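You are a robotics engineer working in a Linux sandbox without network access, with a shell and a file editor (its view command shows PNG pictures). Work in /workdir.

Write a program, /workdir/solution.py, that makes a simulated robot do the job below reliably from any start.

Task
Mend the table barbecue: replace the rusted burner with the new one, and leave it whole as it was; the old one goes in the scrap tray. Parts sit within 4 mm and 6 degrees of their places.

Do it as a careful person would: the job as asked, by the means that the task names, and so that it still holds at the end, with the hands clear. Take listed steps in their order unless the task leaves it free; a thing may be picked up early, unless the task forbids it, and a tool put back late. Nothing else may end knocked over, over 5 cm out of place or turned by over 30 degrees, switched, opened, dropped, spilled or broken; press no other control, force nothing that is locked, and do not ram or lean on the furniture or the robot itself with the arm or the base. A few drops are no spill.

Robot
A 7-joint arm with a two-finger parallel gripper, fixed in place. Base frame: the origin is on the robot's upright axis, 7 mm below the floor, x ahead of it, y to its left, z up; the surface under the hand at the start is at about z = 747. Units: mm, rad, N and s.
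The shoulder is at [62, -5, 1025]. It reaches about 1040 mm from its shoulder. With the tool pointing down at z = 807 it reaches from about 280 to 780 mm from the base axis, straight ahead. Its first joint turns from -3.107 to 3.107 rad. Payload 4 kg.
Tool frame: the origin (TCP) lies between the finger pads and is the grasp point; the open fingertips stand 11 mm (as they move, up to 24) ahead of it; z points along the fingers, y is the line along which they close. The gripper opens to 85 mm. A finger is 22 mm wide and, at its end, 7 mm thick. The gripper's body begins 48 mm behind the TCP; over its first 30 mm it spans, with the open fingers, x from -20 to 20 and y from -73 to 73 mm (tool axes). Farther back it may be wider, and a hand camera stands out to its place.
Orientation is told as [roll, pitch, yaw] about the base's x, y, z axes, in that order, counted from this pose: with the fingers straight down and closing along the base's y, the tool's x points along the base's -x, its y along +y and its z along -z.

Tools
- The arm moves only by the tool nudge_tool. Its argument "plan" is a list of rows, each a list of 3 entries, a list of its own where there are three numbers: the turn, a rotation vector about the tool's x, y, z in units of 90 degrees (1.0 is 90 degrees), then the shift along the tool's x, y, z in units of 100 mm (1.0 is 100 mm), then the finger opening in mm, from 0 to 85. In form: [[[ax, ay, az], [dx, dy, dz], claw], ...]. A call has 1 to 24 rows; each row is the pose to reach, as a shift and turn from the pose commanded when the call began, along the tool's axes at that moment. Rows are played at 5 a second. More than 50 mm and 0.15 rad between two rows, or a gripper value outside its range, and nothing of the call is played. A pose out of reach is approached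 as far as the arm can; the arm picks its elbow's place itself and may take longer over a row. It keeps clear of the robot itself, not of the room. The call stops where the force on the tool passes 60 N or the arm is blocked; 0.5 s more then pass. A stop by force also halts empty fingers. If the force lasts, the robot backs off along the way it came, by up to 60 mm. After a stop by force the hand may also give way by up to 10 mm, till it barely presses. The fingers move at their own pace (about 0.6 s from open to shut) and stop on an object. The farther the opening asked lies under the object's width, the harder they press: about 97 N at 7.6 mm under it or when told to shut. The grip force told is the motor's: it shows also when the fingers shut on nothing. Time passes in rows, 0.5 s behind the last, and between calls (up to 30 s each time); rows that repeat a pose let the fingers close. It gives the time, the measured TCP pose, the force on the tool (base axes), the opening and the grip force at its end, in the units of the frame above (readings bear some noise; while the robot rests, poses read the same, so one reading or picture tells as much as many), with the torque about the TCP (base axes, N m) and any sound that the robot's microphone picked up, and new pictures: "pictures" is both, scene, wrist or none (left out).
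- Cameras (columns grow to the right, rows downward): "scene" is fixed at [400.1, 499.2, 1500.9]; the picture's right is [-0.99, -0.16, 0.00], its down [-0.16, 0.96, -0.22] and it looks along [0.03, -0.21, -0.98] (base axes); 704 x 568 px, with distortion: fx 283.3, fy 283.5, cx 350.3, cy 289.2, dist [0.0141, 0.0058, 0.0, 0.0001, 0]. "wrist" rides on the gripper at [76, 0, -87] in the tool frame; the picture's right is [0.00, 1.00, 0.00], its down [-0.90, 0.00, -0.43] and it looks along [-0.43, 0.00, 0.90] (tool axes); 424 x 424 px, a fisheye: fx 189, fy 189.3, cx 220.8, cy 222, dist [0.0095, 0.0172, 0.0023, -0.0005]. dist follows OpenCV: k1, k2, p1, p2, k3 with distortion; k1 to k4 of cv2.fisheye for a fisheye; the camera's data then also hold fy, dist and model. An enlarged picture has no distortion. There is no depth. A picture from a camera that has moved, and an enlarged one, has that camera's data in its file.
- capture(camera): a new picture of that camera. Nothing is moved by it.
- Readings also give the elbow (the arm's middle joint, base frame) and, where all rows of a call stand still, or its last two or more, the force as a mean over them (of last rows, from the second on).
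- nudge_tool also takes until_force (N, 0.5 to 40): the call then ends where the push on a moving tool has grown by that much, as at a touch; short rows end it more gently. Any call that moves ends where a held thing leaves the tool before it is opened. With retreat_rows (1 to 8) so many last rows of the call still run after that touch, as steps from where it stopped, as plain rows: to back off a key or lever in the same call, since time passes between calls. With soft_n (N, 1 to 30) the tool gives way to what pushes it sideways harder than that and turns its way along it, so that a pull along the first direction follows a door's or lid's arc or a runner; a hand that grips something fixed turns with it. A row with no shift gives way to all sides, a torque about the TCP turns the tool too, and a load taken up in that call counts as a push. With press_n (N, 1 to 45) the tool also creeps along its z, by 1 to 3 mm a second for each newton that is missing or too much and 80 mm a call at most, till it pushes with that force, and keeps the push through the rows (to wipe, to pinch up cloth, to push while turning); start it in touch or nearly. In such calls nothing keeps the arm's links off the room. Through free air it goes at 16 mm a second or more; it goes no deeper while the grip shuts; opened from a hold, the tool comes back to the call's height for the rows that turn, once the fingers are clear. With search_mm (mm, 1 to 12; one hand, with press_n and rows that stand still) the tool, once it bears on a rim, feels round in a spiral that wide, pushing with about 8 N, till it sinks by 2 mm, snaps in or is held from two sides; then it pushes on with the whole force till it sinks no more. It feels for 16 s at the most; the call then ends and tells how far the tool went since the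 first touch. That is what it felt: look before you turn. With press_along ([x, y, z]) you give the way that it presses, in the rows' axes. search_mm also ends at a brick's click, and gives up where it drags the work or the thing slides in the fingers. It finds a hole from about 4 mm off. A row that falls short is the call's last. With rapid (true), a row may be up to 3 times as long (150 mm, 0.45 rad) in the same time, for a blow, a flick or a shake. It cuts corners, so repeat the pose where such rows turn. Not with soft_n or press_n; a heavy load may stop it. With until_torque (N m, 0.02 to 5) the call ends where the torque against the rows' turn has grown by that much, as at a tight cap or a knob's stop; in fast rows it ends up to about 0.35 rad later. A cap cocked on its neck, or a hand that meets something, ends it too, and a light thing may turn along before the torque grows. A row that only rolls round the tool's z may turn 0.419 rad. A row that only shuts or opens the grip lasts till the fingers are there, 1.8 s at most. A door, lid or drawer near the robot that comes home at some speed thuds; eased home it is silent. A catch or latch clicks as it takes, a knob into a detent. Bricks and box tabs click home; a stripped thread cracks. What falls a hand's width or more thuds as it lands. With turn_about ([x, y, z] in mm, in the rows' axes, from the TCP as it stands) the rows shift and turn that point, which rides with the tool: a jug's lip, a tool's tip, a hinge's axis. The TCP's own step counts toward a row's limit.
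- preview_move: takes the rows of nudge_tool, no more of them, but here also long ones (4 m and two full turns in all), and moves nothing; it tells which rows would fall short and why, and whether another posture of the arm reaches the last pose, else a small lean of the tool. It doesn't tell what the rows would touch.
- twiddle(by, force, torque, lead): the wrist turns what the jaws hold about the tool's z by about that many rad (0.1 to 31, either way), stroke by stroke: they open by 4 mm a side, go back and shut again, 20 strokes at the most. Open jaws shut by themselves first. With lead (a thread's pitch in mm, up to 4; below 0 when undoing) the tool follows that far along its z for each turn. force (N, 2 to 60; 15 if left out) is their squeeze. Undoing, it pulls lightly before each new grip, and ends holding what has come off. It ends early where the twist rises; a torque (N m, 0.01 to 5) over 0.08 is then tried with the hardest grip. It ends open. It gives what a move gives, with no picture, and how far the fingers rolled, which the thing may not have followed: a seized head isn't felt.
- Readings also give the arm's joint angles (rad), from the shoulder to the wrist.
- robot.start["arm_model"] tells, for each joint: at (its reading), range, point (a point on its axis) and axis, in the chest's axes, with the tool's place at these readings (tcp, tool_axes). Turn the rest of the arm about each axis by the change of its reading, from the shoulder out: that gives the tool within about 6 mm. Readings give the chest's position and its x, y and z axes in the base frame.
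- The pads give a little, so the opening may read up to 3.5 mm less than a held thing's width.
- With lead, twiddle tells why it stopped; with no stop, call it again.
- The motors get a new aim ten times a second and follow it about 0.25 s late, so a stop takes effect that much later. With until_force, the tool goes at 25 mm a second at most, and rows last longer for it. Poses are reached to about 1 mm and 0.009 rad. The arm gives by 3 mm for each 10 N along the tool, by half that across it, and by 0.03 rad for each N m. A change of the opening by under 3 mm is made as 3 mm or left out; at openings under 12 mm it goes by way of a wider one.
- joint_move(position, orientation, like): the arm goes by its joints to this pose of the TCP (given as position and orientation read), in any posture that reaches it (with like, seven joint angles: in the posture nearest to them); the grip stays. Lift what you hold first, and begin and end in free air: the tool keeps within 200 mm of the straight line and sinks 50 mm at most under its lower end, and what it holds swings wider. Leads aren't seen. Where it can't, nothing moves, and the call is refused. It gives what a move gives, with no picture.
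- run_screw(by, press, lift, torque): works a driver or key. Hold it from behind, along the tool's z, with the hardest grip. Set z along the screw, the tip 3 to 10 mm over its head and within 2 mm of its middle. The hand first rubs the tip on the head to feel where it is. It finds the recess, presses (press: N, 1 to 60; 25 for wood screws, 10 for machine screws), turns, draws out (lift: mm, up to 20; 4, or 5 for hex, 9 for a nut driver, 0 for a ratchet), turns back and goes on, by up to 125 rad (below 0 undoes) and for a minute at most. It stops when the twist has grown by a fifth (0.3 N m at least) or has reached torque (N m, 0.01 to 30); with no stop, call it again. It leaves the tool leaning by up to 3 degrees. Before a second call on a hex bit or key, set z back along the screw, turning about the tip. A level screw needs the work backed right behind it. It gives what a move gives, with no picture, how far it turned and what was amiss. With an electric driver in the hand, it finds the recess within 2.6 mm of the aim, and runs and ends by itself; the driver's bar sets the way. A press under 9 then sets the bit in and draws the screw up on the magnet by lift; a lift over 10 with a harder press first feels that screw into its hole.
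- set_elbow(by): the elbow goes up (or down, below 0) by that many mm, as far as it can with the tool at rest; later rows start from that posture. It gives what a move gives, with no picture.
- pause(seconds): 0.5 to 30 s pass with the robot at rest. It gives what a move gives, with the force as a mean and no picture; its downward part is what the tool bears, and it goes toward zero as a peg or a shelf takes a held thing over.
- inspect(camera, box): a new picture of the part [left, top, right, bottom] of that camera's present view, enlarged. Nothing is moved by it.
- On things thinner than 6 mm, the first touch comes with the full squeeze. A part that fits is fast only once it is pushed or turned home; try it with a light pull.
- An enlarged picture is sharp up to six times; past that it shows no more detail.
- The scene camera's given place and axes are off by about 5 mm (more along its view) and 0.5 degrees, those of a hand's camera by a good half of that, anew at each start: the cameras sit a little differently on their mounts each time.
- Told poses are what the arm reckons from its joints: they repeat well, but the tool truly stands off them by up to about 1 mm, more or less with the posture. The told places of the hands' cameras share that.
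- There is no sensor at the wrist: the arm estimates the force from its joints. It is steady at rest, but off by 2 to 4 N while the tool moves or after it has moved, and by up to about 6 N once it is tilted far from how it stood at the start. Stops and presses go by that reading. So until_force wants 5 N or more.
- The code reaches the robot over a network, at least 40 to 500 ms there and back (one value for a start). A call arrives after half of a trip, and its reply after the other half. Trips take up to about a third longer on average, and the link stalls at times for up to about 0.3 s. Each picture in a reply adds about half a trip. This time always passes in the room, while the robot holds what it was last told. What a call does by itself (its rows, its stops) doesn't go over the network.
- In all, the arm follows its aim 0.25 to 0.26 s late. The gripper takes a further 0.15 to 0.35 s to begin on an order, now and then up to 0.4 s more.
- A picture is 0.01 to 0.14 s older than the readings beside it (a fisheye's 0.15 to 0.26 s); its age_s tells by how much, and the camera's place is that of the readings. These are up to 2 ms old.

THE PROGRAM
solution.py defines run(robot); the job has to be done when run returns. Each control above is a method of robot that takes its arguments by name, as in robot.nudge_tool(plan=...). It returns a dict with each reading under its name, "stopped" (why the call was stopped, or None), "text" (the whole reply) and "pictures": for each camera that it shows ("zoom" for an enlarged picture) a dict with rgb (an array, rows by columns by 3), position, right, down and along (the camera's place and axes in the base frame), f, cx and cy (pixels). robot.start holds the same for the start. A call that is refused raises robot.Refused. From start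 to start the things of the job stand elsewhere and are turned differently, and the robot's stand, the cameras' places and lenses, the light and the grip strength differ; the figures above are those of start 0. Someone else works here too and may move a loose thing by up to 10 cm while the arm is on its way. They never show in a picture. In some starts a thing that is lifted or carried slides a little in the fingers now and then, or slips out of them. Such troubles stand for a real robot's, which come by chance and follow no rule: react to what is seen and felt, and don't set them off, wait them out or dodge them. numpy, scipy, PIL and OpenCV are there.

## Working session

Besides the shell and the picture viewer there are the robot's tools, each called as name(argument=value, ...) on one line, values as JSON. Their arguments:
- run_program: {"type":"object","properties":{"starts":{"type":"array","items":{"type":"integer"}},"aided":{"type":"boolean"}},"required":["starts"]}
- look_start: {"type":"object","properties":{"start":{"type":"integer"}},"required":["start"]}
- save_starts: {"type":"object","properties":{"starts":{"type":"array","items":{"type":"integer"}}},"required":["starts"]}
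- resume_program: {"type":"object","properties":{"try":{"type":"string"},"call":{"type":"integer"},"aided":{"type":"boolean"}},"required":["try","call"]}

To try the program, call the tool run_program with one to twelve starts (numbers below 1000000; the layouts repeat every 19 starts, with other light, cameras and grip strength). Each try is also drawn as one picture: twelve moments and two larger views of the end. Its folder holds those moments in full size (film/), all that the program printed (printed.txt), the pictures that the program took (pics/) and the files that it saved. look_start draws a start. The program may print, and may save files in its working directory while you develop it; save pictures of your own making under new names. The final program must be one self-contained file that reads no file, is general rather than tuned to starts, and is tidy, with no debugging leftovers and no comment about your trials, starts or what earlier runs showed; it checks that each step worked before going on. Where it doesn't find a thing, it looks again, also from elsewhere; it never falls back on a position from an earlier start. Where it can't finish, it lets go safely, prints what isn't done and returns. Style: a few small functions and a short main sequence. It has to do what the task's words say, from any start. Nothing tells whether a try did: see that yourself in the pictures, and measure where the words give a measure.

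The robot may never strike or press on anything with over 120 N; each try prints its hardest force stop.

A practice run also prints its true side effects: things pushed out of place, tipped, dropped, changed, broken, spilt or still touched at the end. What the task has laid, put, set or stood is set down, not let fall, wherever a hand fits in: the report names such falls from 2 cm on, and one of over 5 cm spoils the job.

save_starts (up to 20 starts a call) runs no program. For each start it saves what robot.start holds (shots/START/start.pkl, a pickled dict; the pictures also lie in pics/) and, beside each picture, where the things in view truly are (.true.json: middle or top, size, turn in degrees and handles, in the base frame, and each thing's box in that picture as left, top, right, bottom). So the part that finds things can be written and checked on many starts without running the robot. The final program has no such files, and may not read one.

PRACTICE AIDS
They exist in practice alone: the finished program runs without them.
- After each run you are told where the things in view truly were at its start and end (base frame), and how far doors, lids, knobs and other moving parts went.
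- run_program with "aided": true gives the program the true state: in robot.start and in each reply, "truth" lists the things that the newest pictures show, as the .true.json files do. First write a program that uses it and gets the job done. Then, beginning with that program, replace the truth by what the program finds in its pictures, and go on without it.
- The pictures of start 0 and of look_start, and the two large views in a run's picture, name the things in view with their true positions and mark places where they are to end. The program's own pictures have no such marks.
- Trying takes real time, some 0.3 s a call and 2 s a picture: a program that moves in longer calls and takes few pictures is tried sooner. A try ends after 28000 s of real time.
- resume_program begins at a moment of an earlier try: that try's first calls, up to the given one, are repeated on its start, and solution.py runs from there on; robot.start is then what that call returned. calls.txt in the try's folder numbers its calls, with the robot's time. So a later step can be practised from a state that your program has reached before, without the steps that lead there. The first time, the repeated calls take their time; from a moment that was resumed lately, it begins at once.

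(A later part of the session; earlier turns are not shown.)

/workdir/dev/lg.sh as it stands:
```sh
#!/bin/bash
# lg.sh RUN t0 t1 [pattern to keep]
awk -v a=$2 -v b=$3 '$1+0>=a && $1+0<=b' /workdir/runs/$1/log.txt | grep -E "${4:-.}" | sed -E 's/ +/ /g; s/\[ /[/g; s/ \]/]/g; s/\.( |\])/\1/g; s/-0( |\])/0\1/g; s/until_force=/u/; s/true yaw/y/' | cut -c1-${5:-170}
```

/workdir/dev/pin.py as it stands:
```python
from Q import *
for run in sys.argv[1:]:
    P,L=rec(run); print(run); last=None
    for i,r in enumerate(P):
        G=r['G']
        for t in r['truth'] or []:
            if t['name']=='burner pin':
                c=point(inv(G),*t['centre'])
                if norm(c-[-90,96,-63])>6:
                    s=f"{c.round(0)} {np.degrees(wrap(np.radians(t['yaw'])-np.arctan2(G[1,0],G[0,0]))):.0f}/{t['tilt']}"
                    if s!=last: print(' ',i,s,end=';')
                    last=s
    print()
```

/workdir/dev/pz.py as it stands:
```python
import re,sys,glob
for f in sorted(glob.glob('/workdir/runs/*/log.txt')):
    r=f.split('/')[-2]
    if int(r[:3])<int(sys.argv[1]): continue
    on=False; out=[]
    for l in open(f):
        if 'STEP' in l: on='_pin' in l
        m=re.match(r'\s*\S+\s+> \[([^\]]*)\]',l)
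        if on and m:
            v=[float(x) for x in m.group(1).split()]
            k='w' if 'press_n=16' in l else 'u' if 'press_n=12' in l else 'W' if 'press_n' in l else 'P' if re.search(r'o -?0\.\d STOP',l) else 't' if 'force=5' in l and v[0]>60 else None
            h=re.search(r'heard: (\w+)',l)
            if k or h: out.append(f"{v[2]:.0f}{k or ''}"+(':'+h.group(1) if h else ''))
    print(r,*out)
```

run_program(starts=[76,77,78,79,80,81,82,83,84,85], aided=true)

```text
start 76: the program ran to its end; ended at 538 s after 280 calls; force stops 0; side effects: none; picture: runs/038_start76/film.png
truly, at the start (base frame, mm): burner middle [190.0, 583.0, 802.0], turned -45.0 degrees; burner middle [415.0, 409.0, 756.0], turned -42.0 degrees; flame tent middle [196.0, 589.0, 833.0], turned -45.0 degrees; flame tent middle [312.0, 473.0, 833.0], turned -45.0 degrees; wire grate middle [196.0, 589.0, 851.0], turned -45.0 degrees; wire grate middle [312.0, 473.0, 851.0], turned -45.0 degrees; scrap top [517.0, 252.0, 751.0], turned -33.0 degrees; scrap tray middle [517.0, 252.0, 764.0], turned -33.0 degrees; second barbecue dial middle [209.0, 370.0, 803.0], turned to 0.0 degrees (shut 0.0, open 90.0)
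truly, at the end (base frame, mm): flame tent middle [196.0, 589.0, 833.0], turned -45.0 degrees; flame tent middle [312.0, 472.0, 833.0], turned -45.0 degrees; wire grate middle [196.0, 589.0, 851.0], turned -45.0 degrees; wire grate middle [313.0, 472.0, 851.0], turned -45.0 degrees; rusted burner middle [532.0, 278.0, 760.0], turned -33.0 degrees; scrap top [517.0, 252.0, 751.0], turned -33.0 degrees; table barbecue middle [250.0, 527.0, 806.0], turned -45.0 degrees; scrap tray middle [517.0, 252.0, 764.0], turned -33.0 degrees; leaflet middle [689.0, 586.0, 876.0], turned -46.0 degrees
truly, parts that move: second barbecue dial turns from 0 (shut) to 90 (open) degrees: 0 at the start, 0 to 0 on the way, 0 at the end; first barbecue dial turns from 0 (shut) to 90 (open) degrees: 0 at the start, 0 to 0 on the way, 0 at the end
249 scrap x 3
284 MISHAP fit new burner : the new burner needs a new grip
333 fit new burner x 3
538 END grate[ 91   0 -15]0/0 tent[ 90   0 -35]0/0 burner[ 90 -10 -69]0/0 burner[ 409   20 -115]12/0 tray[ 418  -12 -110]12/0

start 77: the program ran to its end; ended at 415 s after 226 calls; force stops 0; side effects: none; picture: runs/038_start77/film.png
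truly, at the start (base frame, mm): burner middle [206.0, 633.0, 805.0], turned -46.0 degrees; burner middle [477.0, 389.0, 754.0], turned -49.0 degrees; flame tent middle [212.0, 639.0, 838.0], turned -46.0 degrees; flame tent middle [338.0, 511.0, 838.0], turned -46.0 degrees; wire grate middle [212.0, 639.0, 858.0], turned -46.0 degrees; wire grate middle [338.0, 511.0, 858.0], turned -46.0 degrees; scrap top [554.0, 273.0, 748.0], turned -41.0 degrees; scrap tray middle [554.0, 273.0, 763.0], turned -41.0 degrees; second barbecue dial middle [225.0, 400.0, 806.0], turned to 0.0 degrees (shut 0.0, open 90.0)
truly, at the end (base frame, mm): flame tent middle [212.0, 639.0, 838.0], turned -45.0 degrees; flame tent middle [337.0, 511.0, 838.0], turned -45.0 degrees; wire grate middle [212.0, 639.0, 858.0], turned -45.0 degrees; wire grate middle [339.0, 512.0, 858.0], turned -45.0 degrees; rusted burner middle [555.0, 271.0, 758.0], turned -41.0 degrees; scrap top [554.0, 273.0, 748.0], turned -41.0 degrees; second barbecue dial middle [225.0, 400.0, 806.0], turned to 0.0 degrees (shut 0.0, open 90.0); table barbecue middle [271.0, 571.0, 809.0], turned -45.0 degrees; first barbecue dial middle [100.0, 528.0, 806.0], turned to 0.0 degrees (shut 0.0, open 90.0); scrap tray middle [554.0, 273.0, 763.0], turned -41.0 degrees; leaflet middle [746.0, 555.0, 887.0], turned -44.0 degrees
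truly, parts that move: second barbecue dial turns from 0 (shut) to 90 (open) degrees: 0 at the start, 0 to 0 on the way, 0 at the end; first barbecue dial turns from 0 (shut) to 90 (open) degrees: 0 at the start, 0 to 0 on the way, 0 at the end
415 END grate[ 90   2 -15]0/0 tent[ 89   0 -35]0/0 burner[ 90  -7 -68]0/0 burner[ 413  -13 -115]4/0 tray[ 411  -12 -110]4/0

start 78: the program ran to its end; ended at 478 s after 262 calls; force stops 0; side effects: none; picture: runs/038_start78/film.png
truly, at the start (base frame, mm): burner middle [317.0, 450.0, 745.0], turned 137.0 degrees; flame tent middle [60.0, 625.0, 823.0], turned -42.0 degrees; flame tent middle [185.0, 513.0, 823.0], turned -42.0 degrees; wire grate middle [60.0, 625.0, 842.0], turned -42.0 degrees; wire grate middle [185.0, 513.0, 842.0], turned -42.0 degrees; scrap top [395.0, 317.0, 740.0], turned -52.0 degrees; first barbecue dial middle [-39.0, 515.0, 793.0], turned to 0.0 degrees (shut 0.0, open 90.0); second barbecue dial middle [86.0, 403.0, 793.0], turned to 0.0 degrees (shut 0.0, open 90.0)
truly, at the end (base frame, mm): flame tent middle [60.0, 625.0, 823.0], turned -42.0 degrees; flame tent middle [185.0, 512.0, 823.0], turned -42.0 degrees; wire grate middle [60.0, 625.0, 842.0], turned -42.0 degrees; wire grate middle [185.0, 513.0, 842.0], turned -42.0 degrees; rusted burner middle [394.0, 317.0, 749.0], turned -51.0 degrees; scrap top [395.0, 317.0, 740.0], turned -52.0 degrees; table barbecue middle [119.0, 564.0, 796.0], turned -42.0 degrees; scrap tray middle [395.0, 317.0, 753.0], turned -52.0 degrees; leaflet middle [572.0, 605.0, 876.0], turned -45.0 degrees
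truly, parts that move: first barbecue dial turns from 0 (shut) to 90 (open) degrees: 0 at the start, 0 to 0 on the way, 0 at the end; second barbecue dial turns from 0 (shut) to 90 (open) degrees: 0 at the start, 0 to 0 on the way, 0 at the end
227 MISHAP fit new burner : the new burner needs a new grip
301 fit new burner x 3
478 END grate[ 90   0 -15]-0/0 tent[ 90  -1 -36]-0/0 burner[ 90  -8 -69]-0/0 burner[ 396   -6 -115]-9/0 tray[ 397   -6 -110]-10/0

start 79: the program ran to its end; ended at 516 s after 272 calls; force stops 0; side effects: none; picture: runs/038_start79/film.png
truly, at the start (base frame, mm): burner middle [496.0, 405.0, 754.0], turned 129.0 degrees; flame tent middle [241.0, 642.0, 839.0], turned -49.0 degrees; flame tent middle [361.0, 506.0, 839.0], turned -49.0 degrees; wire grate middle [241.0, 642.0, 859.0], turned -49.0 degrees; wire grate middle [361.0, 506.0, 859.0], turned -49.0 degrees; scrap top [562.0, 267.0, 748.0], turned -39.0 degrees; second barbecue dial middle [241.0, 400.0, 806.0], turned to 0.0 degrees (shut 0.0, open 90.0); first barbecue dial middle [121.0, 536.0, 806.0], turned to 0.0 degrees (shut 0.0, open 90.0); table barbecue middle [296.0, 570.0, 809.0], turned -49.0 degrees
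truly, at the end (base frame, mm): burner middle [235.0, 636.0, 805.0], turned -49.0 degrees; flame tent middle [241.0, 642.0, 839.0], turned -49.0 degrees; flame tent middle [360.0, 504.0, 839.0], turned -49.0 degrees; wire grate middle [241.0, 642.0, 859.0], turned -49.0 degrees; wire grate middle [362.0, 506.0, 859.0], turned -49.0 degrees; rusted burner middle [560.0, 263.0, 758.0], turned -39.0 degrees; scrap top [562.0, 267.0, 748.0], turned -39.0 degrees; second barbecue dial middle [241.0, 400.0, 806.0], turned to 0.0 degrees (shut 0.0, open 90.0); table barbecue middle [296.0, 570.0, 809.0], turned -49.0 degrees; first barbecue dial middle [121.0, 536.0, 806.0], turned to 0.0 degrees (shut 0.0, open 90.0); scrap tray middle [562.0, 267.0, 762.0], turned -39.0 degrees; leaflet middle [760.0, 524.0, 879.0], turned -42.0 degrees
truly, parts that move: second barbecue dial turns from 0 (shut) to 90 (open) degrees: 0 at the start, 0 to 0 on the way, 0 at the end; first barbecue dial turns from 0 (shut) to 90 (open) degrees: 0 at the start, 0 to 0 on the way, 0 at the end
290 MISHAP fit_pin : the part slipped out
338 MISHAP fit_pin : the pin needs a new grip
435 fit_pin x 3
516 END grate[ 90   1 -15]-0/0 tent[ 91  -2 -35]-0/0 burner[ 90  -9 -69]-0/0 burner[ 400  -11 -115]10/0 tray[ 399   -7 -111]10/0

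start 80: the program ran to its end; ended at 419 s after 232 calls; force stops 0; side effects: none; picture: runs/038_start80/film.png
truly, at the start (base frame, mm): burner middle [550.0, 337.0, 755.0], turned 136.0 degrees; flame tent middle [281.0, 565.0, 835.0], turned -45.0 degrees; flame tent middle [401.0, 445.0, 835.0], turned -45.0 degrees; wire grate middle [281.0, 565.0, 854.0], turned -45.0 degrees; wire grate middle [401.0, 445.0, 854.0], turned -45.0 degrees; scrap top [622.0, 216.0, 750.0], turned -26.0 degrees; first barbecue dial middle [175.0, 459.0, 805.0], turned to 0.0 degrees (shut 0.0, open 90.0); second barbecue dial middle [295.0, 339.0, 805.0], turned to 0.0 degrees (shut 0.0, open 90.0); table barbecue middle [337.0, 501.0, 808.0], turned -45.0 degrees
truly, at the end (base frame, mm): flame tent middle [281.0, 565.0, 835.0], turned -45.0 degrees; flame tent middle [400.0, 442.0, 835.0], turned -46.0 degrees; wire grate middle [281.0, 565.0, 854.0], turned -45.0 degrees; wire grate middle [401.0, 444.0, 854.0], turned -45.0 degrees; rusted burner middle [621.0, 214.0, 759.0], turned -26.0 degrees; scrap top [622.0, 216.0, 750.0], turned -26.0 degrees; table barbecue middle [337.0, 500.0, 808.0], turned -45.0 degrees; scrap tray middle [622.0, 216.0, 764.0], turned -26.0 degrees; leaflet middle [779.0, 513.0, 882.0], turned -45.0 degrees
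truly, parts that move: first barbecue dial turns from 0 (shut) to 90 (open) degrees: 0 at the start, 0 to 0 on the way, 0 at the end; second barbecue dial turns from 0 (shut) to 90 (open) degrees: 0 at the start, 0 to 0 on the way, 0 at the end
419 END grate[ 90  -1 -15]0/0 tent[ 91  -3 -35]-1/0 burner[ 91 -11 -68]0/0 burner[ 425   -8 -115]19/0 tray[ 424   -5 -110]19/0

start 81: the program ran to its end; ended at 546 s after 316 calls; force stops 0; side effects: none; picture: runs/038_start81/film.png
truly, at the start (base frame, mm): burner middle [365.0, 325.0, 759.0], turned -56.0 degrees; flame tent middle [163.0, 611.0, 843.0], turned -52.0 degrees; flame tent middle [274.0, 472.0, 843.0], turned -52.0 degrees; wire grate middle [163.0, 611.0, 862.0], turned -52.0 degrees; wire grate middle [274.0, 472.0, 862.0], turned -52.0 degrees; scrap top [495.0, 244.0, 754.0], turned -42.0 degrees; second barbecue dial middle [151.0, 375.0, 811.0], turned to 0.0 degrees (shut 0.0, open 90.0); first barbecue dial middle [40.0, 514.0, 811.0], turned to 0.0 degrees (shut 0.0, open 90.0); table barbecue middle [214.0, 538.0, 814.0], turned -52.0 degrees
truly, at the end (base frame, mm): burner middle [157.0, 606.0, 810.0], turned -52.0 degrees; flame tent middle [163.0, 611.0, 843.0], turned -52.0 degrees; flame tent middle [274.0, 471.0, 843.0], turned -52.0 degrees; wire grate middle [163.0, 611.0, 862.0], turned -52.0 degrees; wire grate middle [275.0, 471.0, 862.0], turned -52.0 degrees; rusted burner middle [493.0, 238.0, 763.0], turned -43.0 degrees; scrap top [497.0, 244.0, 754.0], turned -43.0 degrees; table barbecue middle [214.0, 538.0, 814.0], turned -52.0 degrees; scrap tray middle [497.0, 244.0, 768.0], turned -43.0 degrees; leaflet middle [678.0, 498.0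, 888.0], turned -58.0 degrees
truly, parts that move: second barbecue dial turns from 0 (shut) to 90 (open) degrees: 0 at the start, 0 to 0 on the way, 0 at the end; first barbecue dial turns from 0 (shut) to 90 (open) degrees: 0 at the start, 0 to 0 on the way, 0 at the end
545 END grate[ 91   0 -16]-0/0 tent[ 91   0 -35]-0/0 burner[ 90 -10 -68]-0/0 burner[ 412   26 -116]9/0 tray[ 410   33 -111]9/0

start 82: the program ran to its end; ended at 548 s after 261 calls; force stops 0; side effects: none; picture: runs/038_start82/film.png
truly, at the start (base frame, mm): burner middle [532.0, 45.0, 749.0], turned 85.0 degrees; flame tent middle [450.0, 391.0, 836.0], turned -91.0 degrees; flame tent middle [446.0, 205.0, 836.0], turned -91.0 degrees; wire grate middle [450.0, 391.0, 857.0], turned -91.0 degrees; wire grate middle [446.0, 205.0, 857.0], turned -91.0 degrees; scrap top [491.0, -94.0, 743.0], turned -96.0 degrees; table barbecue middle [442.0, 298.0, 806.0], turned -91.0 degrees; second barbecue dial middle [282.0, 209.0, 803.0], turned to 0.0 degrees (shut 0.0, open 90.0); first barbecue dial middle [287.0, 394.0, 803.0], turned to 0.0 degrees (shut 0.0, open 90.0)
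truly, at the end (base frame, mm): burner middle [441.0, 391.0, 802.0], turned -91.0 degrees; flame tent middle [450.0, 391.0, 836.0], turned -91.0 degrees; flame tent middle [445.0, 206.0, 836.0], turned -92.0 degrees; wire grate middle [450.0, 391.0, 857.0], turned -91.0 degrees; wire grate middle [447.0, 205.0, 857.0], turned -91.0 degrees; rusted burner middle [475.0, -93.0, 753.0], turned -96.0 degrees; scrap top [490.0, -94.0, 743.0], turned -96.0 degrees; second barbecue dial middle [282.0, 209.0, 803.0], turned to 0.0 degrees (shut 0.0, open 90.0); table barbecue middle [442.0, 298.0, 806.0], turned -91.0 degrees; first barbecue dial middle [287.0, 394.0, 803.0], turned to 0.0 degrees (shut 0.0, open 90.0); scrap tray middle [490.0, -94.0, 757.0], turned -96.0 degrees
truly, parts that move: second barbecue dial turns from 0 (shut) to 90 (open) degrees: 0 at the start, 0 to 0 on the way, 0 at the end; first barbecue dial turns from 0 (shut) to 90 (open) degrees: 0 at the start, 0 to 0 on the way, 0 at the end
276 MISHAP fit new burner : the new burner needs a new grip
358 fit new burner x 3
547 END grate[ 90   1 -15]0/0 tent[ 89  -1 -36]-1/0 burner[ 89  -9 -68]0/0 burner[ 377   35 -116]-5/0 tray[ 378   49 -112]-5/0

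start 83: the program ran to its end; ended at 454 s after 254 calls; force stops 0; side effects: none; picture: runs/038_start83/film.png
truly, at the start (base frame, mm): burner middle [450.0, 294.0, 806.0], turned -93.0 degrees; burner middle [503.0, -15.0, 756.0], turned -98.0 degrees; flame tent middle [459.0, 293.0, 839.0], turned -93.0 degrees; flame tent middle [450.0, 116.0, 839.0], turned -93.0 degrees; wire grate middle [459.0, 293.0, 858.0], turned -93.0 degrees; wire grate middle [450.0, 116.0, 858.0], turned -93.0 degrees; scrap top [452.0, -153.0, 750.0], turned -80.0 degrees; table barbecue middle [449.0, 205.0, 810.0], turned -93.0 degrees; second barbecue dial middle [294.0, 123.0, 807.0], turned to 0.0 degrees (shut 0.0, open 90.0); first barbecue dial middle [303.0, 301.0, 807.0], turned to 0.0 degrees (shut 0.0, open 90.0); scrap tray middle [452.0, -153.0, 764.0], turned -80.0 degrees
truly, at the end (base frame, mm): burner middle [450.0, 293.0, 806.0], turned -93.0 degrees; flame tent middle [459.0, 293.0, 839.0], turned -93.0 degrees; flame tent middle [449.0, 114.0, 839.0], turned -93.0 degrees; wire grate middle [459.0, 293.0, 858.0], turned -93.0 degrees; wire grate middle [450.0, 115.0, 858.0], turned -93.0 degrees; rusted burner middle [451.0, -154.0, 760.0], turned -80.0 degrees; scrap top [452.0, -153.0, 750.0], turned -80.0 degrees; second barbecue dial middle [293.0, 124.0, 807.0], turned to 0.0 degrees (shut 0.0, open 90.0); table barbecue middle [448.0, 204.0, 810.0], turned -93.0 degrees; scrap tray middle [452.0, -153.0, 764.0], turned -80.0 degrees; first barbecue dial middle [302.0, 301.0, 807.0], turned to 0.0 degrees (shut 0.0, open 90.0)
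truly, parts that move: second barbecue dial turns from 0 (shut) to 90 (open) degrees: 0 at the start, 0 to 0 on the way, 0 at the end; first barbecue dial turns from 0 (shut) to 90 (open) degrees: 0 at the start, 0 to 0 on the way, 0 at the end
234 MISHAP fit new burner : the new burner needs a new grip
281 fit new burner x 3
454 END grate[ 91   0 -16]-0/0 tent[ 92  -1 -35]-0/0 burner[ 90  -8 -68]-0/0 burner[ 362   14 -115]13/0 tray[ 361   15 -111]13/0

start 84: the program ran to its end; ended at 639 s after 308 calls; force stops 0; side effects: none; picture: runs/038_start84/film.png
truly, at the start (base frame, mm): burner middle [449.0, 281.0, 755.0], turned 139.0 degrees; flame tent middle [267.0, 568.0, 839.0], turned -49.0 degrees; flame tent middle [384.0, 434.0, 839.0], turned -49.0 degrees; wire grate middle [267.0, 568.0, 859.0], turned -49.0 degrees; wire grate middle [384.0, 434.0, 859.0], turned -49.0 degrees; scrap top [572.0, 198.0, 750.0], turned -58.0 degrees; first barbecue dial middle [148.0, 465.0, 807.0], turned to 0.0 degrees (shut 0.0, open 90.0); second barbecue dial middle [265.0, 330.0, 807.0], turned to 0.0 degrees (shut 0.0, open 90.0); table barbecue middle [321.0, 497.0, 810.0], turned -49.0 degrees
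truly, at the end (base frame, mm): flame tent middle [267.0, 568.0, 839.0], turned -49.0 degrees; flame tent middle [385.0, 435.0, 839.0], turned -49.0 degrees; wire grate middle [267.0, 568.0, 859.0], turned -49.0 degrees; wire grate middle [384.0, 433.0, 859.0], turned -49.0 degrees; rusted burner middle [573.0, 199.0, 760.0], turned -58.0 degrees; scrap top [572.0, 198.0, 750.0], turned -58.0 degrees; second barbecue dial middle [265.0, 330.0, 807.0], turned to 0.0 degrees (shut 0.0, open 90.0); table barbecue middle [321.0, 497.0, 810.0], turned -49.0 degrees; first barbecue dial middle [148.0, 465.0, 807.0], turned to 0.0 degrees (shut 0.0, open 90.0); scrap tray middle [572.0, 198.0, 765.0], turned -58.0 degrees; leaflet middle [739.0, 504.0, 875.0], turned -59.0 degrees
truly, parts that move: first barbecue dial turns from 0 (shut) to 90 (open) degrees: 0 at the start, 0 to 0 on the way, 0 at the end; second barbecue dial turns from 0 (shut) to 90 (open) degrees: 0 at the start, 0 to 0 on the way, 0 at the end
255 MISHAP fit new burner : the new burner needs a new grip
332 fit new burner x 3
375 MISHAP fit_pin : the part slipped out
443 MISHAP fit_pin : the pin needs a new grip
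555 fit_pin x 3
638 END grate[ 90   0 -15]0/0 tent[ 89   2 -35]0/0 burner[ 90  -8 -69]0/0 burner[ 392  -10 -115]-9/0 tray[ 392  -12 -110]-9/0

start 85: the program ran to its end; ended at 468 s after 253 calls; force stops 0; side effects: none; picture: runs/038_start85/film.png
truly, at the start (base frame, mm): burner middle [408.0, -357.0, 753.0], turned -125.0 degrees; flame tent middle [684.0, -146.0, 842.0], turned -131.0 degrees; flame tent middle [559.0, -288.0, 842.0], turned -131.0 degrees; wire grate middle [684.0, -146.0, 862.0], turned -131.0 degrees; wire grate middle [559.0, -288.0, 862.0], turned -131.0 degrees; scrap top [349.0, -481.0, 747.0], turned -129.0 degrees; first barbecue dial middle [558.0, -36.0, 808.0], turned to 0.0 degrees (shut 0.0, open 90.0)
truly, at the end (base frame, mm): burner middle [677.0, -140.0, 807.0], turned -131.0 degrees; flame tent middle [684.0, -146.0, 842.0], turned -131.0 degrees; flame tent middle [559.0, -289.0, 842.0], turned -131.0 degrees; wire grate middle [684.0, -146.0, 862.0], turned -131.0 degrees; wire grate middle [559.0, -289.0, 862.0], turned -131.0 degrees; rusted burner middle [348.0, -480.0, 757.0], turned -129.0 degrees; scrap top [349.0, -481.0, 747.0], turned -129.0 degrees; second barbecue dial middle [434.0, -179.0, 808.0], turned to 0.0 degrees (shut 0.0, open 90.0); table barbecue middle [617.0, -213.0, 811.0], turned -131.0 degrees; scrap tray middle [349.0, -481.0, 762.0], turned -129.0 degrees; leaflet middle [671.0, -634.0, 875.0], turned -125.0 degrees
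truly, parts that move: first barbecue dial turns from 0 (shut) to 90 (open) degrees: 0 at the start, 0 to 0 on the way, 0 at the end; second barbecue dial turns from 0 (shut) to 90 (open) degrees: 0 at the start, 0 to 0 on the way, 0 at the end
246 MISHAP fit new burner : the new burner needs a new grip
294 fit new burner x 3
468 END grate[ 90   0 -16]0/0 tent[ 90   0 -35]0/0 burner[ 91  -8 -68]0/0 burner[ 359  -31 -116]2/0 tray[ 359  -30 -111]2/0
```

```bash
cd /workdir && python3 dev/pz.py 38 | cut -c1-330; dev/lg.sh 038_start76 125 250 "BOWL|RUST|STOP|released|STEP" | head -40; for r in runs/03[348]_*; do echo -n "${r#runs/} "; grep -E "CAL" $r/log.txt | sed -E 's/ +/ /g; s/.*CAL//; s/mount.*//' | tr '\n' ' '; grep ROOF $r/log.txt | sed -E 's/.*ERR \[ *//' | awk '{printf "%s ", $2}'; echo; done
```

```text
038_start76 49u:pop -18t -24t -37w:snap -38w -39w -39w -40w -40w -15P
038_start77 24u:pop -20t -37t:snap -38w -38w -17P
038_start78 49u:pop -19t -19t -19t -19t -19t -31t -38w:snap -38w -15P
038_start79 41u:pop -21t -33t -39w:snap -39w -17P
038_start80 47u:pop -19t -27t -41w:snap -41w -16P
038_start81 4u:pop -16t -17t -17t -16t -17t -17t -16t -17t -16t -17t -17t -17t -17t -17t -17t -17t -17t -16t -17t -17t -17t -17t -17t -17t -17t -17t -17t -17t -17t -17t -17t -17t -17t -17t -20t -20t -20t -20t -20t -20t -20t -20t -20t -20t -20t -29t -38w:snap -40w -42w -42w -17P
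038_start82 39u:pop -22t -26t -40w:snap -40w -18P
038_start83 43u:pop -20t -32t -42w:snap -42w -17P
038_start84 42u:pop 85:thud -20t -26t -36w -38w -43w:snap -43w -17P
038_start85 36u:pop -20t -20t -32t -44w:snap -44w -18P
 141.8 > [-310.5 -121.8 -99 0.4 68.7 -166.2] F [2 1 0] M [0.1 0.3 0.2] o 12.9 STOP u5 
 145.4 released
 145.4 STEP scrap 1
 156.0 BOWL [14] 12000 0.87 [419.2 -11.9 -128.6 0 0 12] ERR [1.4 -0.3 -1] y 12.1 tilt 0 0.1s
 161.6 RUST [15, 16] 3000 0.51 [88.5 -7.9 -69.5 -1.5 0 1] ERR [-1 1.1 -0.6] y 1.1 tilt 0 0.2s
 173.8 RUST [17] 1500 0.53 [88.1 -8 -68.6 -1.8 -0.1 0.9] ERR [-0.5 1.8 0.3] y 1.1 tilt 0 0.1s
 181.9 BOWL [18] 12000 0.71 [409.6 28.8 -128.6 0 0 12] ERR [-8.2 40.4 -0.9] y 12.1 tilt 0 0.1s
 184.6 BOWL [19] 12000 0.61 [405.8 45.4 -128.6 0 0 11.5] ERR [-12 57 -0.9] y 12.1 tilt 0 0.1s
 187.0 RUST [20] 1500 0.60 [405.9 45.1 25.8 2.2 0.1 11.8] ERR [0.5 -0.3 -1.2] y 12.1 tilt 4 0.1s
 194.6 > [406.6 46.6 -83.7 -1.4 -0.3 11.8] F [2 0 0] M [0.1 0.3 0.1] o 17.6 STOP u5 
 198.2 released
 198.2 STEP scrap 2
 202.1 BOWL [21] 12000 0.83 [417.3 -11.1 -128.6 0 0 12] ERR [-0.5 0.4 -1] y 12.1 tilt 0 0.1s
 204.3 BOWL [22] 12000 0.83 [417.6 -10.1 -128.6 0 0 12.1] ERR [-0.2 1.4 -0.9] y 12.1 tilt 0 0.1s
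 209.3 RUST [23, 24] 3000 0.52 [406.5 47.6 -101.9 5.7 0.5 12] ERR [1.1 2.2 -0.3] y 12.1 tilt 7 0.2s
 222.2 RUST [25] 1500 0.57 [406.1 48.9 -103.8 6.3 0.8 12.3] ERR [0 2.6 -2.2] y 12.1 tilt 7 0.1s
 225.4 BOWL [26] 12000 0.72 [409.9 23 -128.6 0 0 11.7] ERR [-7.9 34.6 -1] y 12.1 tilt 0 0.2s
 228.2 RUST [27] 1500 0.65 [410 24.6 22.2 0 0 11.9] ERR [0 2.2 -3.7] y 12.1 tilt 1 0.1s
 236.6 > [409.7 21.8 -96.6 -0.8 -0.1 11.7] F [2 0 1] M [0 0.4 0] o 17.6 STOP u5 
 240.2 released
 240.2 STEP scrap 3
 244.4 BOWL [28] 12000 0.87 [417.4 -10.8 -128.6 0 0 12] ERR [-0.4 0.7 -1] y 12.1 tilt 0 0.1s
 249.4 RUST [29, 30] 3000 0.51 [408.2 22.9 -119.2 -2 -0.2 11.9] ERR [-1 2.8 -4.6] y 12.1 tilt 0 0.2s
 249.4 RUST [29, 30] 1500 0.49 [408.7 21.2 -119.1 0 0 11.6] ERR [-0.6 1.2 -4.4] y 12.1 tilt 0 0.1s
 249.4 STEP fit new burner 1
033_start57  [ 0.5 0.1 -0.1 0. 0. -0. ] -0.49%  1.5 2.1 -2.5 -0.5 -0.4 -0.4 0.4 0.1 -0.9 -0.4 -0.2 0.1 
033_start58  [ 1.4 0.5 -0.5 0. 0. -0.4] -0.44%  0. 2.3 -2.6 -2.5 -2.4 -2.4 -2.6 -1.1 -0.4 -0.7 -0.1 0.3 
033_start59  [-0.3 -0.5 0.1 0. 0. 0.1] -0.35%  0.8 0.2 5.2 0.5 -0.1 -0.1 0.5 5.5 -1.1 -0.8 -0.1 2.1 0.9 2.1 0.8 2.6 2.8 2. 1.2 
033_start60  [-0. -0.3 -0. 0. 0. -0. ] -0.41%  0.9 2.9 0.8 0.8 7.2 -2.5 0. 1.3 0.9 0.4 
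033_start61  [ 0.7 0.1 -0.2 0. 0. 0.1] -0.68%  1.4 2.3 4.9 0.1 0.5 0.5 0.4 -1.4 0. 1.5 2.4 1.8 
033_start62  [-0. -0.7 0.1 0. 0. 0. ] -0.19%  0.8 1.3 -0.3 0.8 9.5 -0.5 0.6 -0.5 0.8 0.7 
033_start63  [-0.1 -0.1 -0.1 0. 0. 0.1] -0.33%  0.8 1.1 0.9 -0. 0.1 0.1 -0.2 6.9 -1.7 0. -2.9 0.4 1. 0.9 
033_start64  [-0.7 0.6 -0.2 0. 0. 0.3] -0.31%  1.1 2. 2. 0.1 0.1 0.2 0.1 5.4 1.1 0.2 1.1 0.4 0.7 
033_start65  [-1.7 -0.5 0. 0. 0. 0.3] -0.13%  0.8 0.8 -0.3 1.7 3.7 -1. -0.3 2. 1.8 1.2 0.8 
033_start66  [ 0.9 -0.1 -0. 0. 0. 0.1] -0.29%  0.9 0.7 0.1 0.4 8.6 0.5 -0.9 -0.4 -0.1 -0.8 
034_start67  [ 0.3 -0.3 0. 0. 0. 0.2] -0.63%  0.9 2. 1.8 
034_start68  [0.2 0.7 0.3 0. 0. 0.2] -0.54%  0.6 1.8 1.6 -1.6 -0.9 -0.9 -1.7 -1.7 -0.4 0.5 1.9 0.9 
034_start69  [ 0.1 -0.3 -0.2 0. 0. 0.2] 0.06%  1. 1.6 1. 1. 10.2 4.3 2.3 0.8 2.3 0.8 
034_start70  [ 0.7 -0.6 -0. 0. 0. 0. ] -0.52%  1.1 0.7 3.4 -2. -2. -2. -2. -0.7 -1.7 0.2 0.8 1.2 
034_start71  [-0. 0.3 -0.3 0. 0. 0.1] -0.50%  1.5 1.6 0.6 1.8 1.3 1.2 1.7 -1.4 0.4 -1.5 -0.9 0.9 0. 
034_start72  [0.2 0.2 0.3 0. 0. 0.3] -0.66%  1.3 2.2 -0.6 1.1 -0.5 -0.5 0.9 -0.8 -1.3 0.3 1.2 -0.1 
034_start73  [-0.3 0.2 -0.2 0. 0. 0.1] -0.10%  -1. -0.1 0.6 -1.6 1.2 1.2 -1.8 -2.7 -0.7 -1.1 0.9 -0.4 
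034_start74  [ 0.2 0.9 0.2 0. 0. -0.1] -0.62%  1.5 2.2 -1. 
034_start75  [ 0.4 0.5 -0.5 0. 0. -0.1] -0.22%  0.7 -0.6 0.5 0.7 0.7 0.7 0.6 6.3 -2.8 0.6 -1.1 2.1 2.3 0.1 
038_start76  [-0.9 -1.1 -0.6 0. 0. 0.3] -0.31%  0.6 1.8 4.9 1.4 0.9 1.3 0.9 0.1 -1.3 0.1 2.6 1.7 0.2 
038_start77  [ 0.5 0.8 -0.2 0. 0. -0.1] -0.25%  0.4 0.8 4. 0.3 0.3 0.2 0.3 6. -2.5 0.1 -1.3 1.7 -0.7 
038_start78  [0.4 0.6 0.1 0. 0. 0.4] -0.46%  0.1 1. 4. -0.2 -0.6 -0.5 -1.3 -1.4 0.4 0.7 1.1 0.9 
038_start79  [ 1.4 -0.9 -0.1 0. 0. 0.1] -0.37%  0.8 2. -1.3 0.1 7.9 0.8 0.1 -1.1 2.3 3.1 0.9 
038_start80  [ 1. -1.3 0. 0. 0. 0.3] -0.51%  1. -0.1 -0.9 0.9 0.9 0.8 0.9 7.7 6. 2.1 0.1 3.1 3.5 1.7 
038_start81  [ 1.1 -0.3 -0.8 0. 0. -0.4] -0.08%  0.7 1. -2.1 -0.5 0.3 2.1 2.2 1.7 1.2 
038_start82  [0.4 0. 0.1 0. 0. 0.1] -0.69%  1.1 2.3 0. 1.4 1.2 1.2 1.2 3.5 1. -2.3 0.3 1. 0.8 
038_start83  [ 0.5 0.1 -0. 0. 0. 0.1] -0.47%  1. 0.9 -0.3 0.8 1. 1. 0.1 10.2 4.9 1. -0.5 0.6 2.4 0.9 
038_start84  [-0. 0.2 0.2 0. 0. 0.2] -0.08%  -0.4 0.4 0.3 -0.6 7.4 -0.6 -3.4 -0.6 -0.7 -0.3 
038_start85  [ 0. -1.1 -0.3 0. 0. 0.6] -0.37%  1.4 1.8 1. 0.4 9.6 0.9 -2. -0.2 0.2 0.9 
```

```bash
cd /workdir && (cd dev; python3 pin.py 038_start81); dev/lg.sh 038_start81 235 470 "PEG|STEEL|STEP|u5|u6|u8|snap" | awk 'NR<22 || NR>46'
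```

```text
038_start81
  13 [ 90.  96. -63.] -0/0;  31 [-312.  -93. -122.] 179/90;  33 [ 92.  90. -37.] 14/1;  34 [ 90.  96. -63.] 8/0;
 237.0 STEEL [29, 30] 3000 0.34 [91.1 -9.1 -68.8 -0.6 0 -0.4] ERR [0.1 0.7 -0.5] y -0.4 tilt 0 0.4s
 237.0 STEEL [29, 30] 20000 0.34 [91 -9.1 -68.8 -0.5 0 -0.4] ERR [0.1 0.7 -0.5] y -0.4 tilt 0 0.8s
 237.0 STEEL [29, 30] 30000 0.34 [91.1 -9.1 -68.8 -0.4 0 -0.4] ERR [0.1 0.7 -0.4] y -0.4 tilt 0 1.0s
 237.0 STEEL [29, 30] 20000 0.34 [91.1 -9.1 -68.7 -0.6 0 -0.4] ERR [0.1 0.7 -0.4] y -0.4 tilt 0 0.8s
 237.0 STEP fit_pin 1
 245.9 PEG [31, 32] 3000 0.62 [-311.2 -103.1 -120.7 0.2 0.4 177.6] ERR [1.2 -1.4 1] y 178.6 tilt 90 0.3s
 245.9 PEG [31, 32] 1500 0.62 [-311.4 -103.1 -121.6 0 0 177.5] ERR [1.1 -1.4 0.1] y 178.6 tilt 90 0.1s
 431.1 > [89.4 82.7 -37.8 46.6 0.2 -0.6] F [5 1 14] M [0.7 0.3 0.2] o 13.7 press_n=16 heard: snap 
 466.7 STEP fit flame tent 1
```

```bash
cd /workdir && dev/lg.sh 038_start81 245 450 | grep -v u10 | awk 'NR<16 || NR>40' | cut -c1-120; python3 dev/Q.py "038_start81:33" "038_start80:33" "038_start77:33" 3 3 150,150,300,330
```

```text
 245.9 > [-271.6 -179.2 62.6 -0.4 0 -0.2] F [1 1 -2] M [-0.1 0 0.1] o 85.1 
 245.9 PEG [31, 32] 3000 0.62 [-311.2 -103.1 -120.7 0.2 0.4 177.6] ERR [1.2 -1.4 1] y 178.6 tilt 90 0.3s
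 245.9 PEG [31, 32] 1500 0.62 [-311.4 -103.1 -121.6 0 0 177.5] ERR [1.1 -1.4 0.1] y 178.6 tilt 90 0.1s
 248.9 > [-270.6 -177.2 62.2 -0.3 -0.1 -0.1] F [0 0 -2] M [-0.1 -0.1 0.1] o 23.7 
 250.4 > [-247.9 -187.8 129.9 -0.2 0 -0.1] F [1 1 -1] M [-0.1 0.1 0] o 23.7 
 258.8 > [-312.6 -130.4 129.8 -1.2 -67.9 164] F [4 0 -2] M [0.1 0.4 0.4] o 23.7 
 258.8 swing [1.89, 1.03, -0.62, 0.72, 1.3, 1.58, 1.45] like [1.87, 1.03, -0.68, 0.73, 1.35, 1.62, 1.45]
 260.6 > [-312.6 -130.4 62.6 -1.7 -68.1 164.1] F [1 0 0] M [0.1 0.2 0.2] o 23.7 
 269.0 > [-311.4 -118.5 -102.3 -1.8 -67.9 164.2] F [1 1 -2] M [0.2 0.2 0.1] o 23.7 u6 
 270.1 > [-311.4 -118.6 -102.2 -1.8 -67.9 164.2] F [1 1 -2] M [0.1 0.2 0.1] o 14.1 
 271.5 > [-311.5 -118.9 -65.5 -1.7 -67.9 164.2] F [2 1 -4] M [0.3 0.1 0.1] o 14.1 
 277.0 > [-310.1 -124 -66.1 43.8 -12.5 29.1] F [2 1 -2] M [0.1 0.3 0.2] o 14.1 u12 
 278.6 > [-310.2 -123.8 -66.6 45.1 0 0.1] F [3 0 -3] M [0.4 0.2 0.4] o 14.1 u12 
 283.7 > [89.3 76.7 5.7 45.1 0 0.3] F [2 0 -1] M [0 0.3 0.2] o 13.7 
 284.9 > [89.3 77 -8.4 45 0 0.2] F [2 -1 -2] M [0.2 0.2 0.1] o 13.7 u8 
 366.4 > [90.1 81.5 -17 45 0.2 -0.1] F [2 0 -1] M [0 0.1 0.2] o 13.7 STOP u5 
 369.6 > [86.4 72.7 -16.8 45 0.2 -0.1] F [1 1 0] M [-0.1 0.1 0.2] o 13.7 STOP u5 
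 372.8 > [93.4 72.3 -16.6 45 0.2 -0.1] F [2 -1 -1] M [0.1 0.2 0.2] o 13.7 STOP u5 
 375.8 > [86.9 79.6 -16.8 44.9 -0.3 0.2] F [1 1 -1] M [0.1 0.2 0.3] o 13.7 STOP u5 
 378.9 > [92.6 79.6 -16.6 44.9 0.1 0] F [2 0 1] M [0 0.1 0.2] o 13.7 STOP u5 
 382.4 > [88.3 69.7 -16.9 45.4 0.1 0.1] F [1 1 -2] M [0 0.2 0.2] o 13.7 STOP u5 
 385.3 > [91.7 69.7 -16.8 44.8 0.2 0.1] F [1 1 -1] M [0.1 0.2 0.2] o 13.7 STOP u5 
 388.5 > [85.4 75.2 -16.7 45.1 -0.5 -0.3] F [1 -1 -2] M [0.4 0 0.1] o 13.7 STOP u5 
 391.9 > [94.2 75.3 -17 45 0.1 0.3] F [3 1 -1] M [0.1 0.3 0.4] o 13.7 STOP u5 
 395.6 > [88.3 82.2 -19.9 45 -0.1 -0.2] F [2 2 -2] M [0.1 0.2 0.3] o 13.7 STOP u5 
 398.3 > [90.3 77.5 -20 45.1 0.2 0.4] F [2 3 -2] M [0.2 0.3 0.3] o 13.7 STOP u5 
 401.0 > [89.5 73.4 -19.9 45.2 0 -0.1] F [2 3 -1] M [0.2 0.1 0.3] o 13.7 STOP u5 
 403.6 > [90 77.7 -19.7 44.6 0.1 -0.2] F [2 -1 -2] M [0.2 0.1 0.3] o 13.7 STOP u5 
 406.2 > [88.6 75.6 -19.8 45.1 -0.4 0] F [2 1 -2] M [0.1 0.2 0.3] o 13.7 STOP u5 
 408.7 > [91.9 75.2 -19.8 45.1 0.1 0.2] F [2 0 -1] M [0.1 0.2 0.2] o 13.7 STOP u5 
 411.4 > [87.6 77 -19.9 44.9 0 -0.2] F [2 -1 -2] M [0.3 0.3 0.3] o 13.7 STOP u5 
 414.1 > [92.2 77.3 -19.8 44.9 0.2 0.3] F [2 -1 -2] M [0.4 0.3 0.2] o 13.7 STOP u5 
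 416.9 > [88.1 73.8 -20.1 45.2 -0.2 -0.4] F [3 2 -2] M [0.2 0.4 0.2] o 13.7 STOP u5 
 419.5 > [91.2 73.8 -19.9 45 0.2 0.2] F [1 1 -2] M [0.2 0.3 0] o 13.7 STOP u5 
 422.2 > [89.9 72.5 -20.1 45.2 -0.3 0.2] F [2 1 -1] M [0.2 0.3 0.2] o 13.7 STOP u5 
 426.1 > [89 79 -28.7 44.9 0.2 0] F [1 1 1] M [0 0.1 0.1] o 13.7 STOP u5 
 431.1 > [89.4 82.7 -37.8 46.6 0.2 -0.6] F [5 1 14] M [0.7 0.3 0.2] o 13.7 press_n=16 heard: snap 
 436.1 > [89.3 82.7 -39.9 46.4 0.1 -0.5] F [4 4 14] M [0.5 0.3 0.2] o 13.7 press_n=16 
 441.0 > [89.2 83.2 -42.1 46.4 -0.2 -0.8] F [6 2 16] M [0.4 0.4 0.4] o 13.7 press_n=16 
 446.0 > [89.5 83 -42.1 46.2 0.1 -0.3] F [4 3 15] M [0.3 0 0] o 13.7 press_n=16 
 446.8 > [89.5 83.1 -42.1 45.9 0.1 -0.3] F [3 5 9] M [0.3 0.1 0] o 13.7 SHORT [0.948, 0.803, -0.529, 2.025, 2.039, 0.845
 448.4 > [89.5 83 -42.2 45.9 0.1 -0.2] F [2 1 -2] M [0 0.2 0] o 23.7 SHORT [0.948, 0.803, -0.531, 2.025, 2.039, 0.846, -
 449.5 > [88.4 65.3 -37.7 45 0.1 -0.3] F [0 2 -2] M [0 0 0] o 23.7 SHORT [0.956, 0.777, -0.548, 2.058, 2.005, 0.852, -2.
 449.5 releasedTraceback (most recent call last):
  File "/workdir/dev/Q.py", line 29, in <module>
    ims=[];Ls=[]; k=float(sys.argv[3])
                    ~~~~~^^^^^^^^^^^^^
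ValueError: could not convert string to float: '038_start77:33'
```

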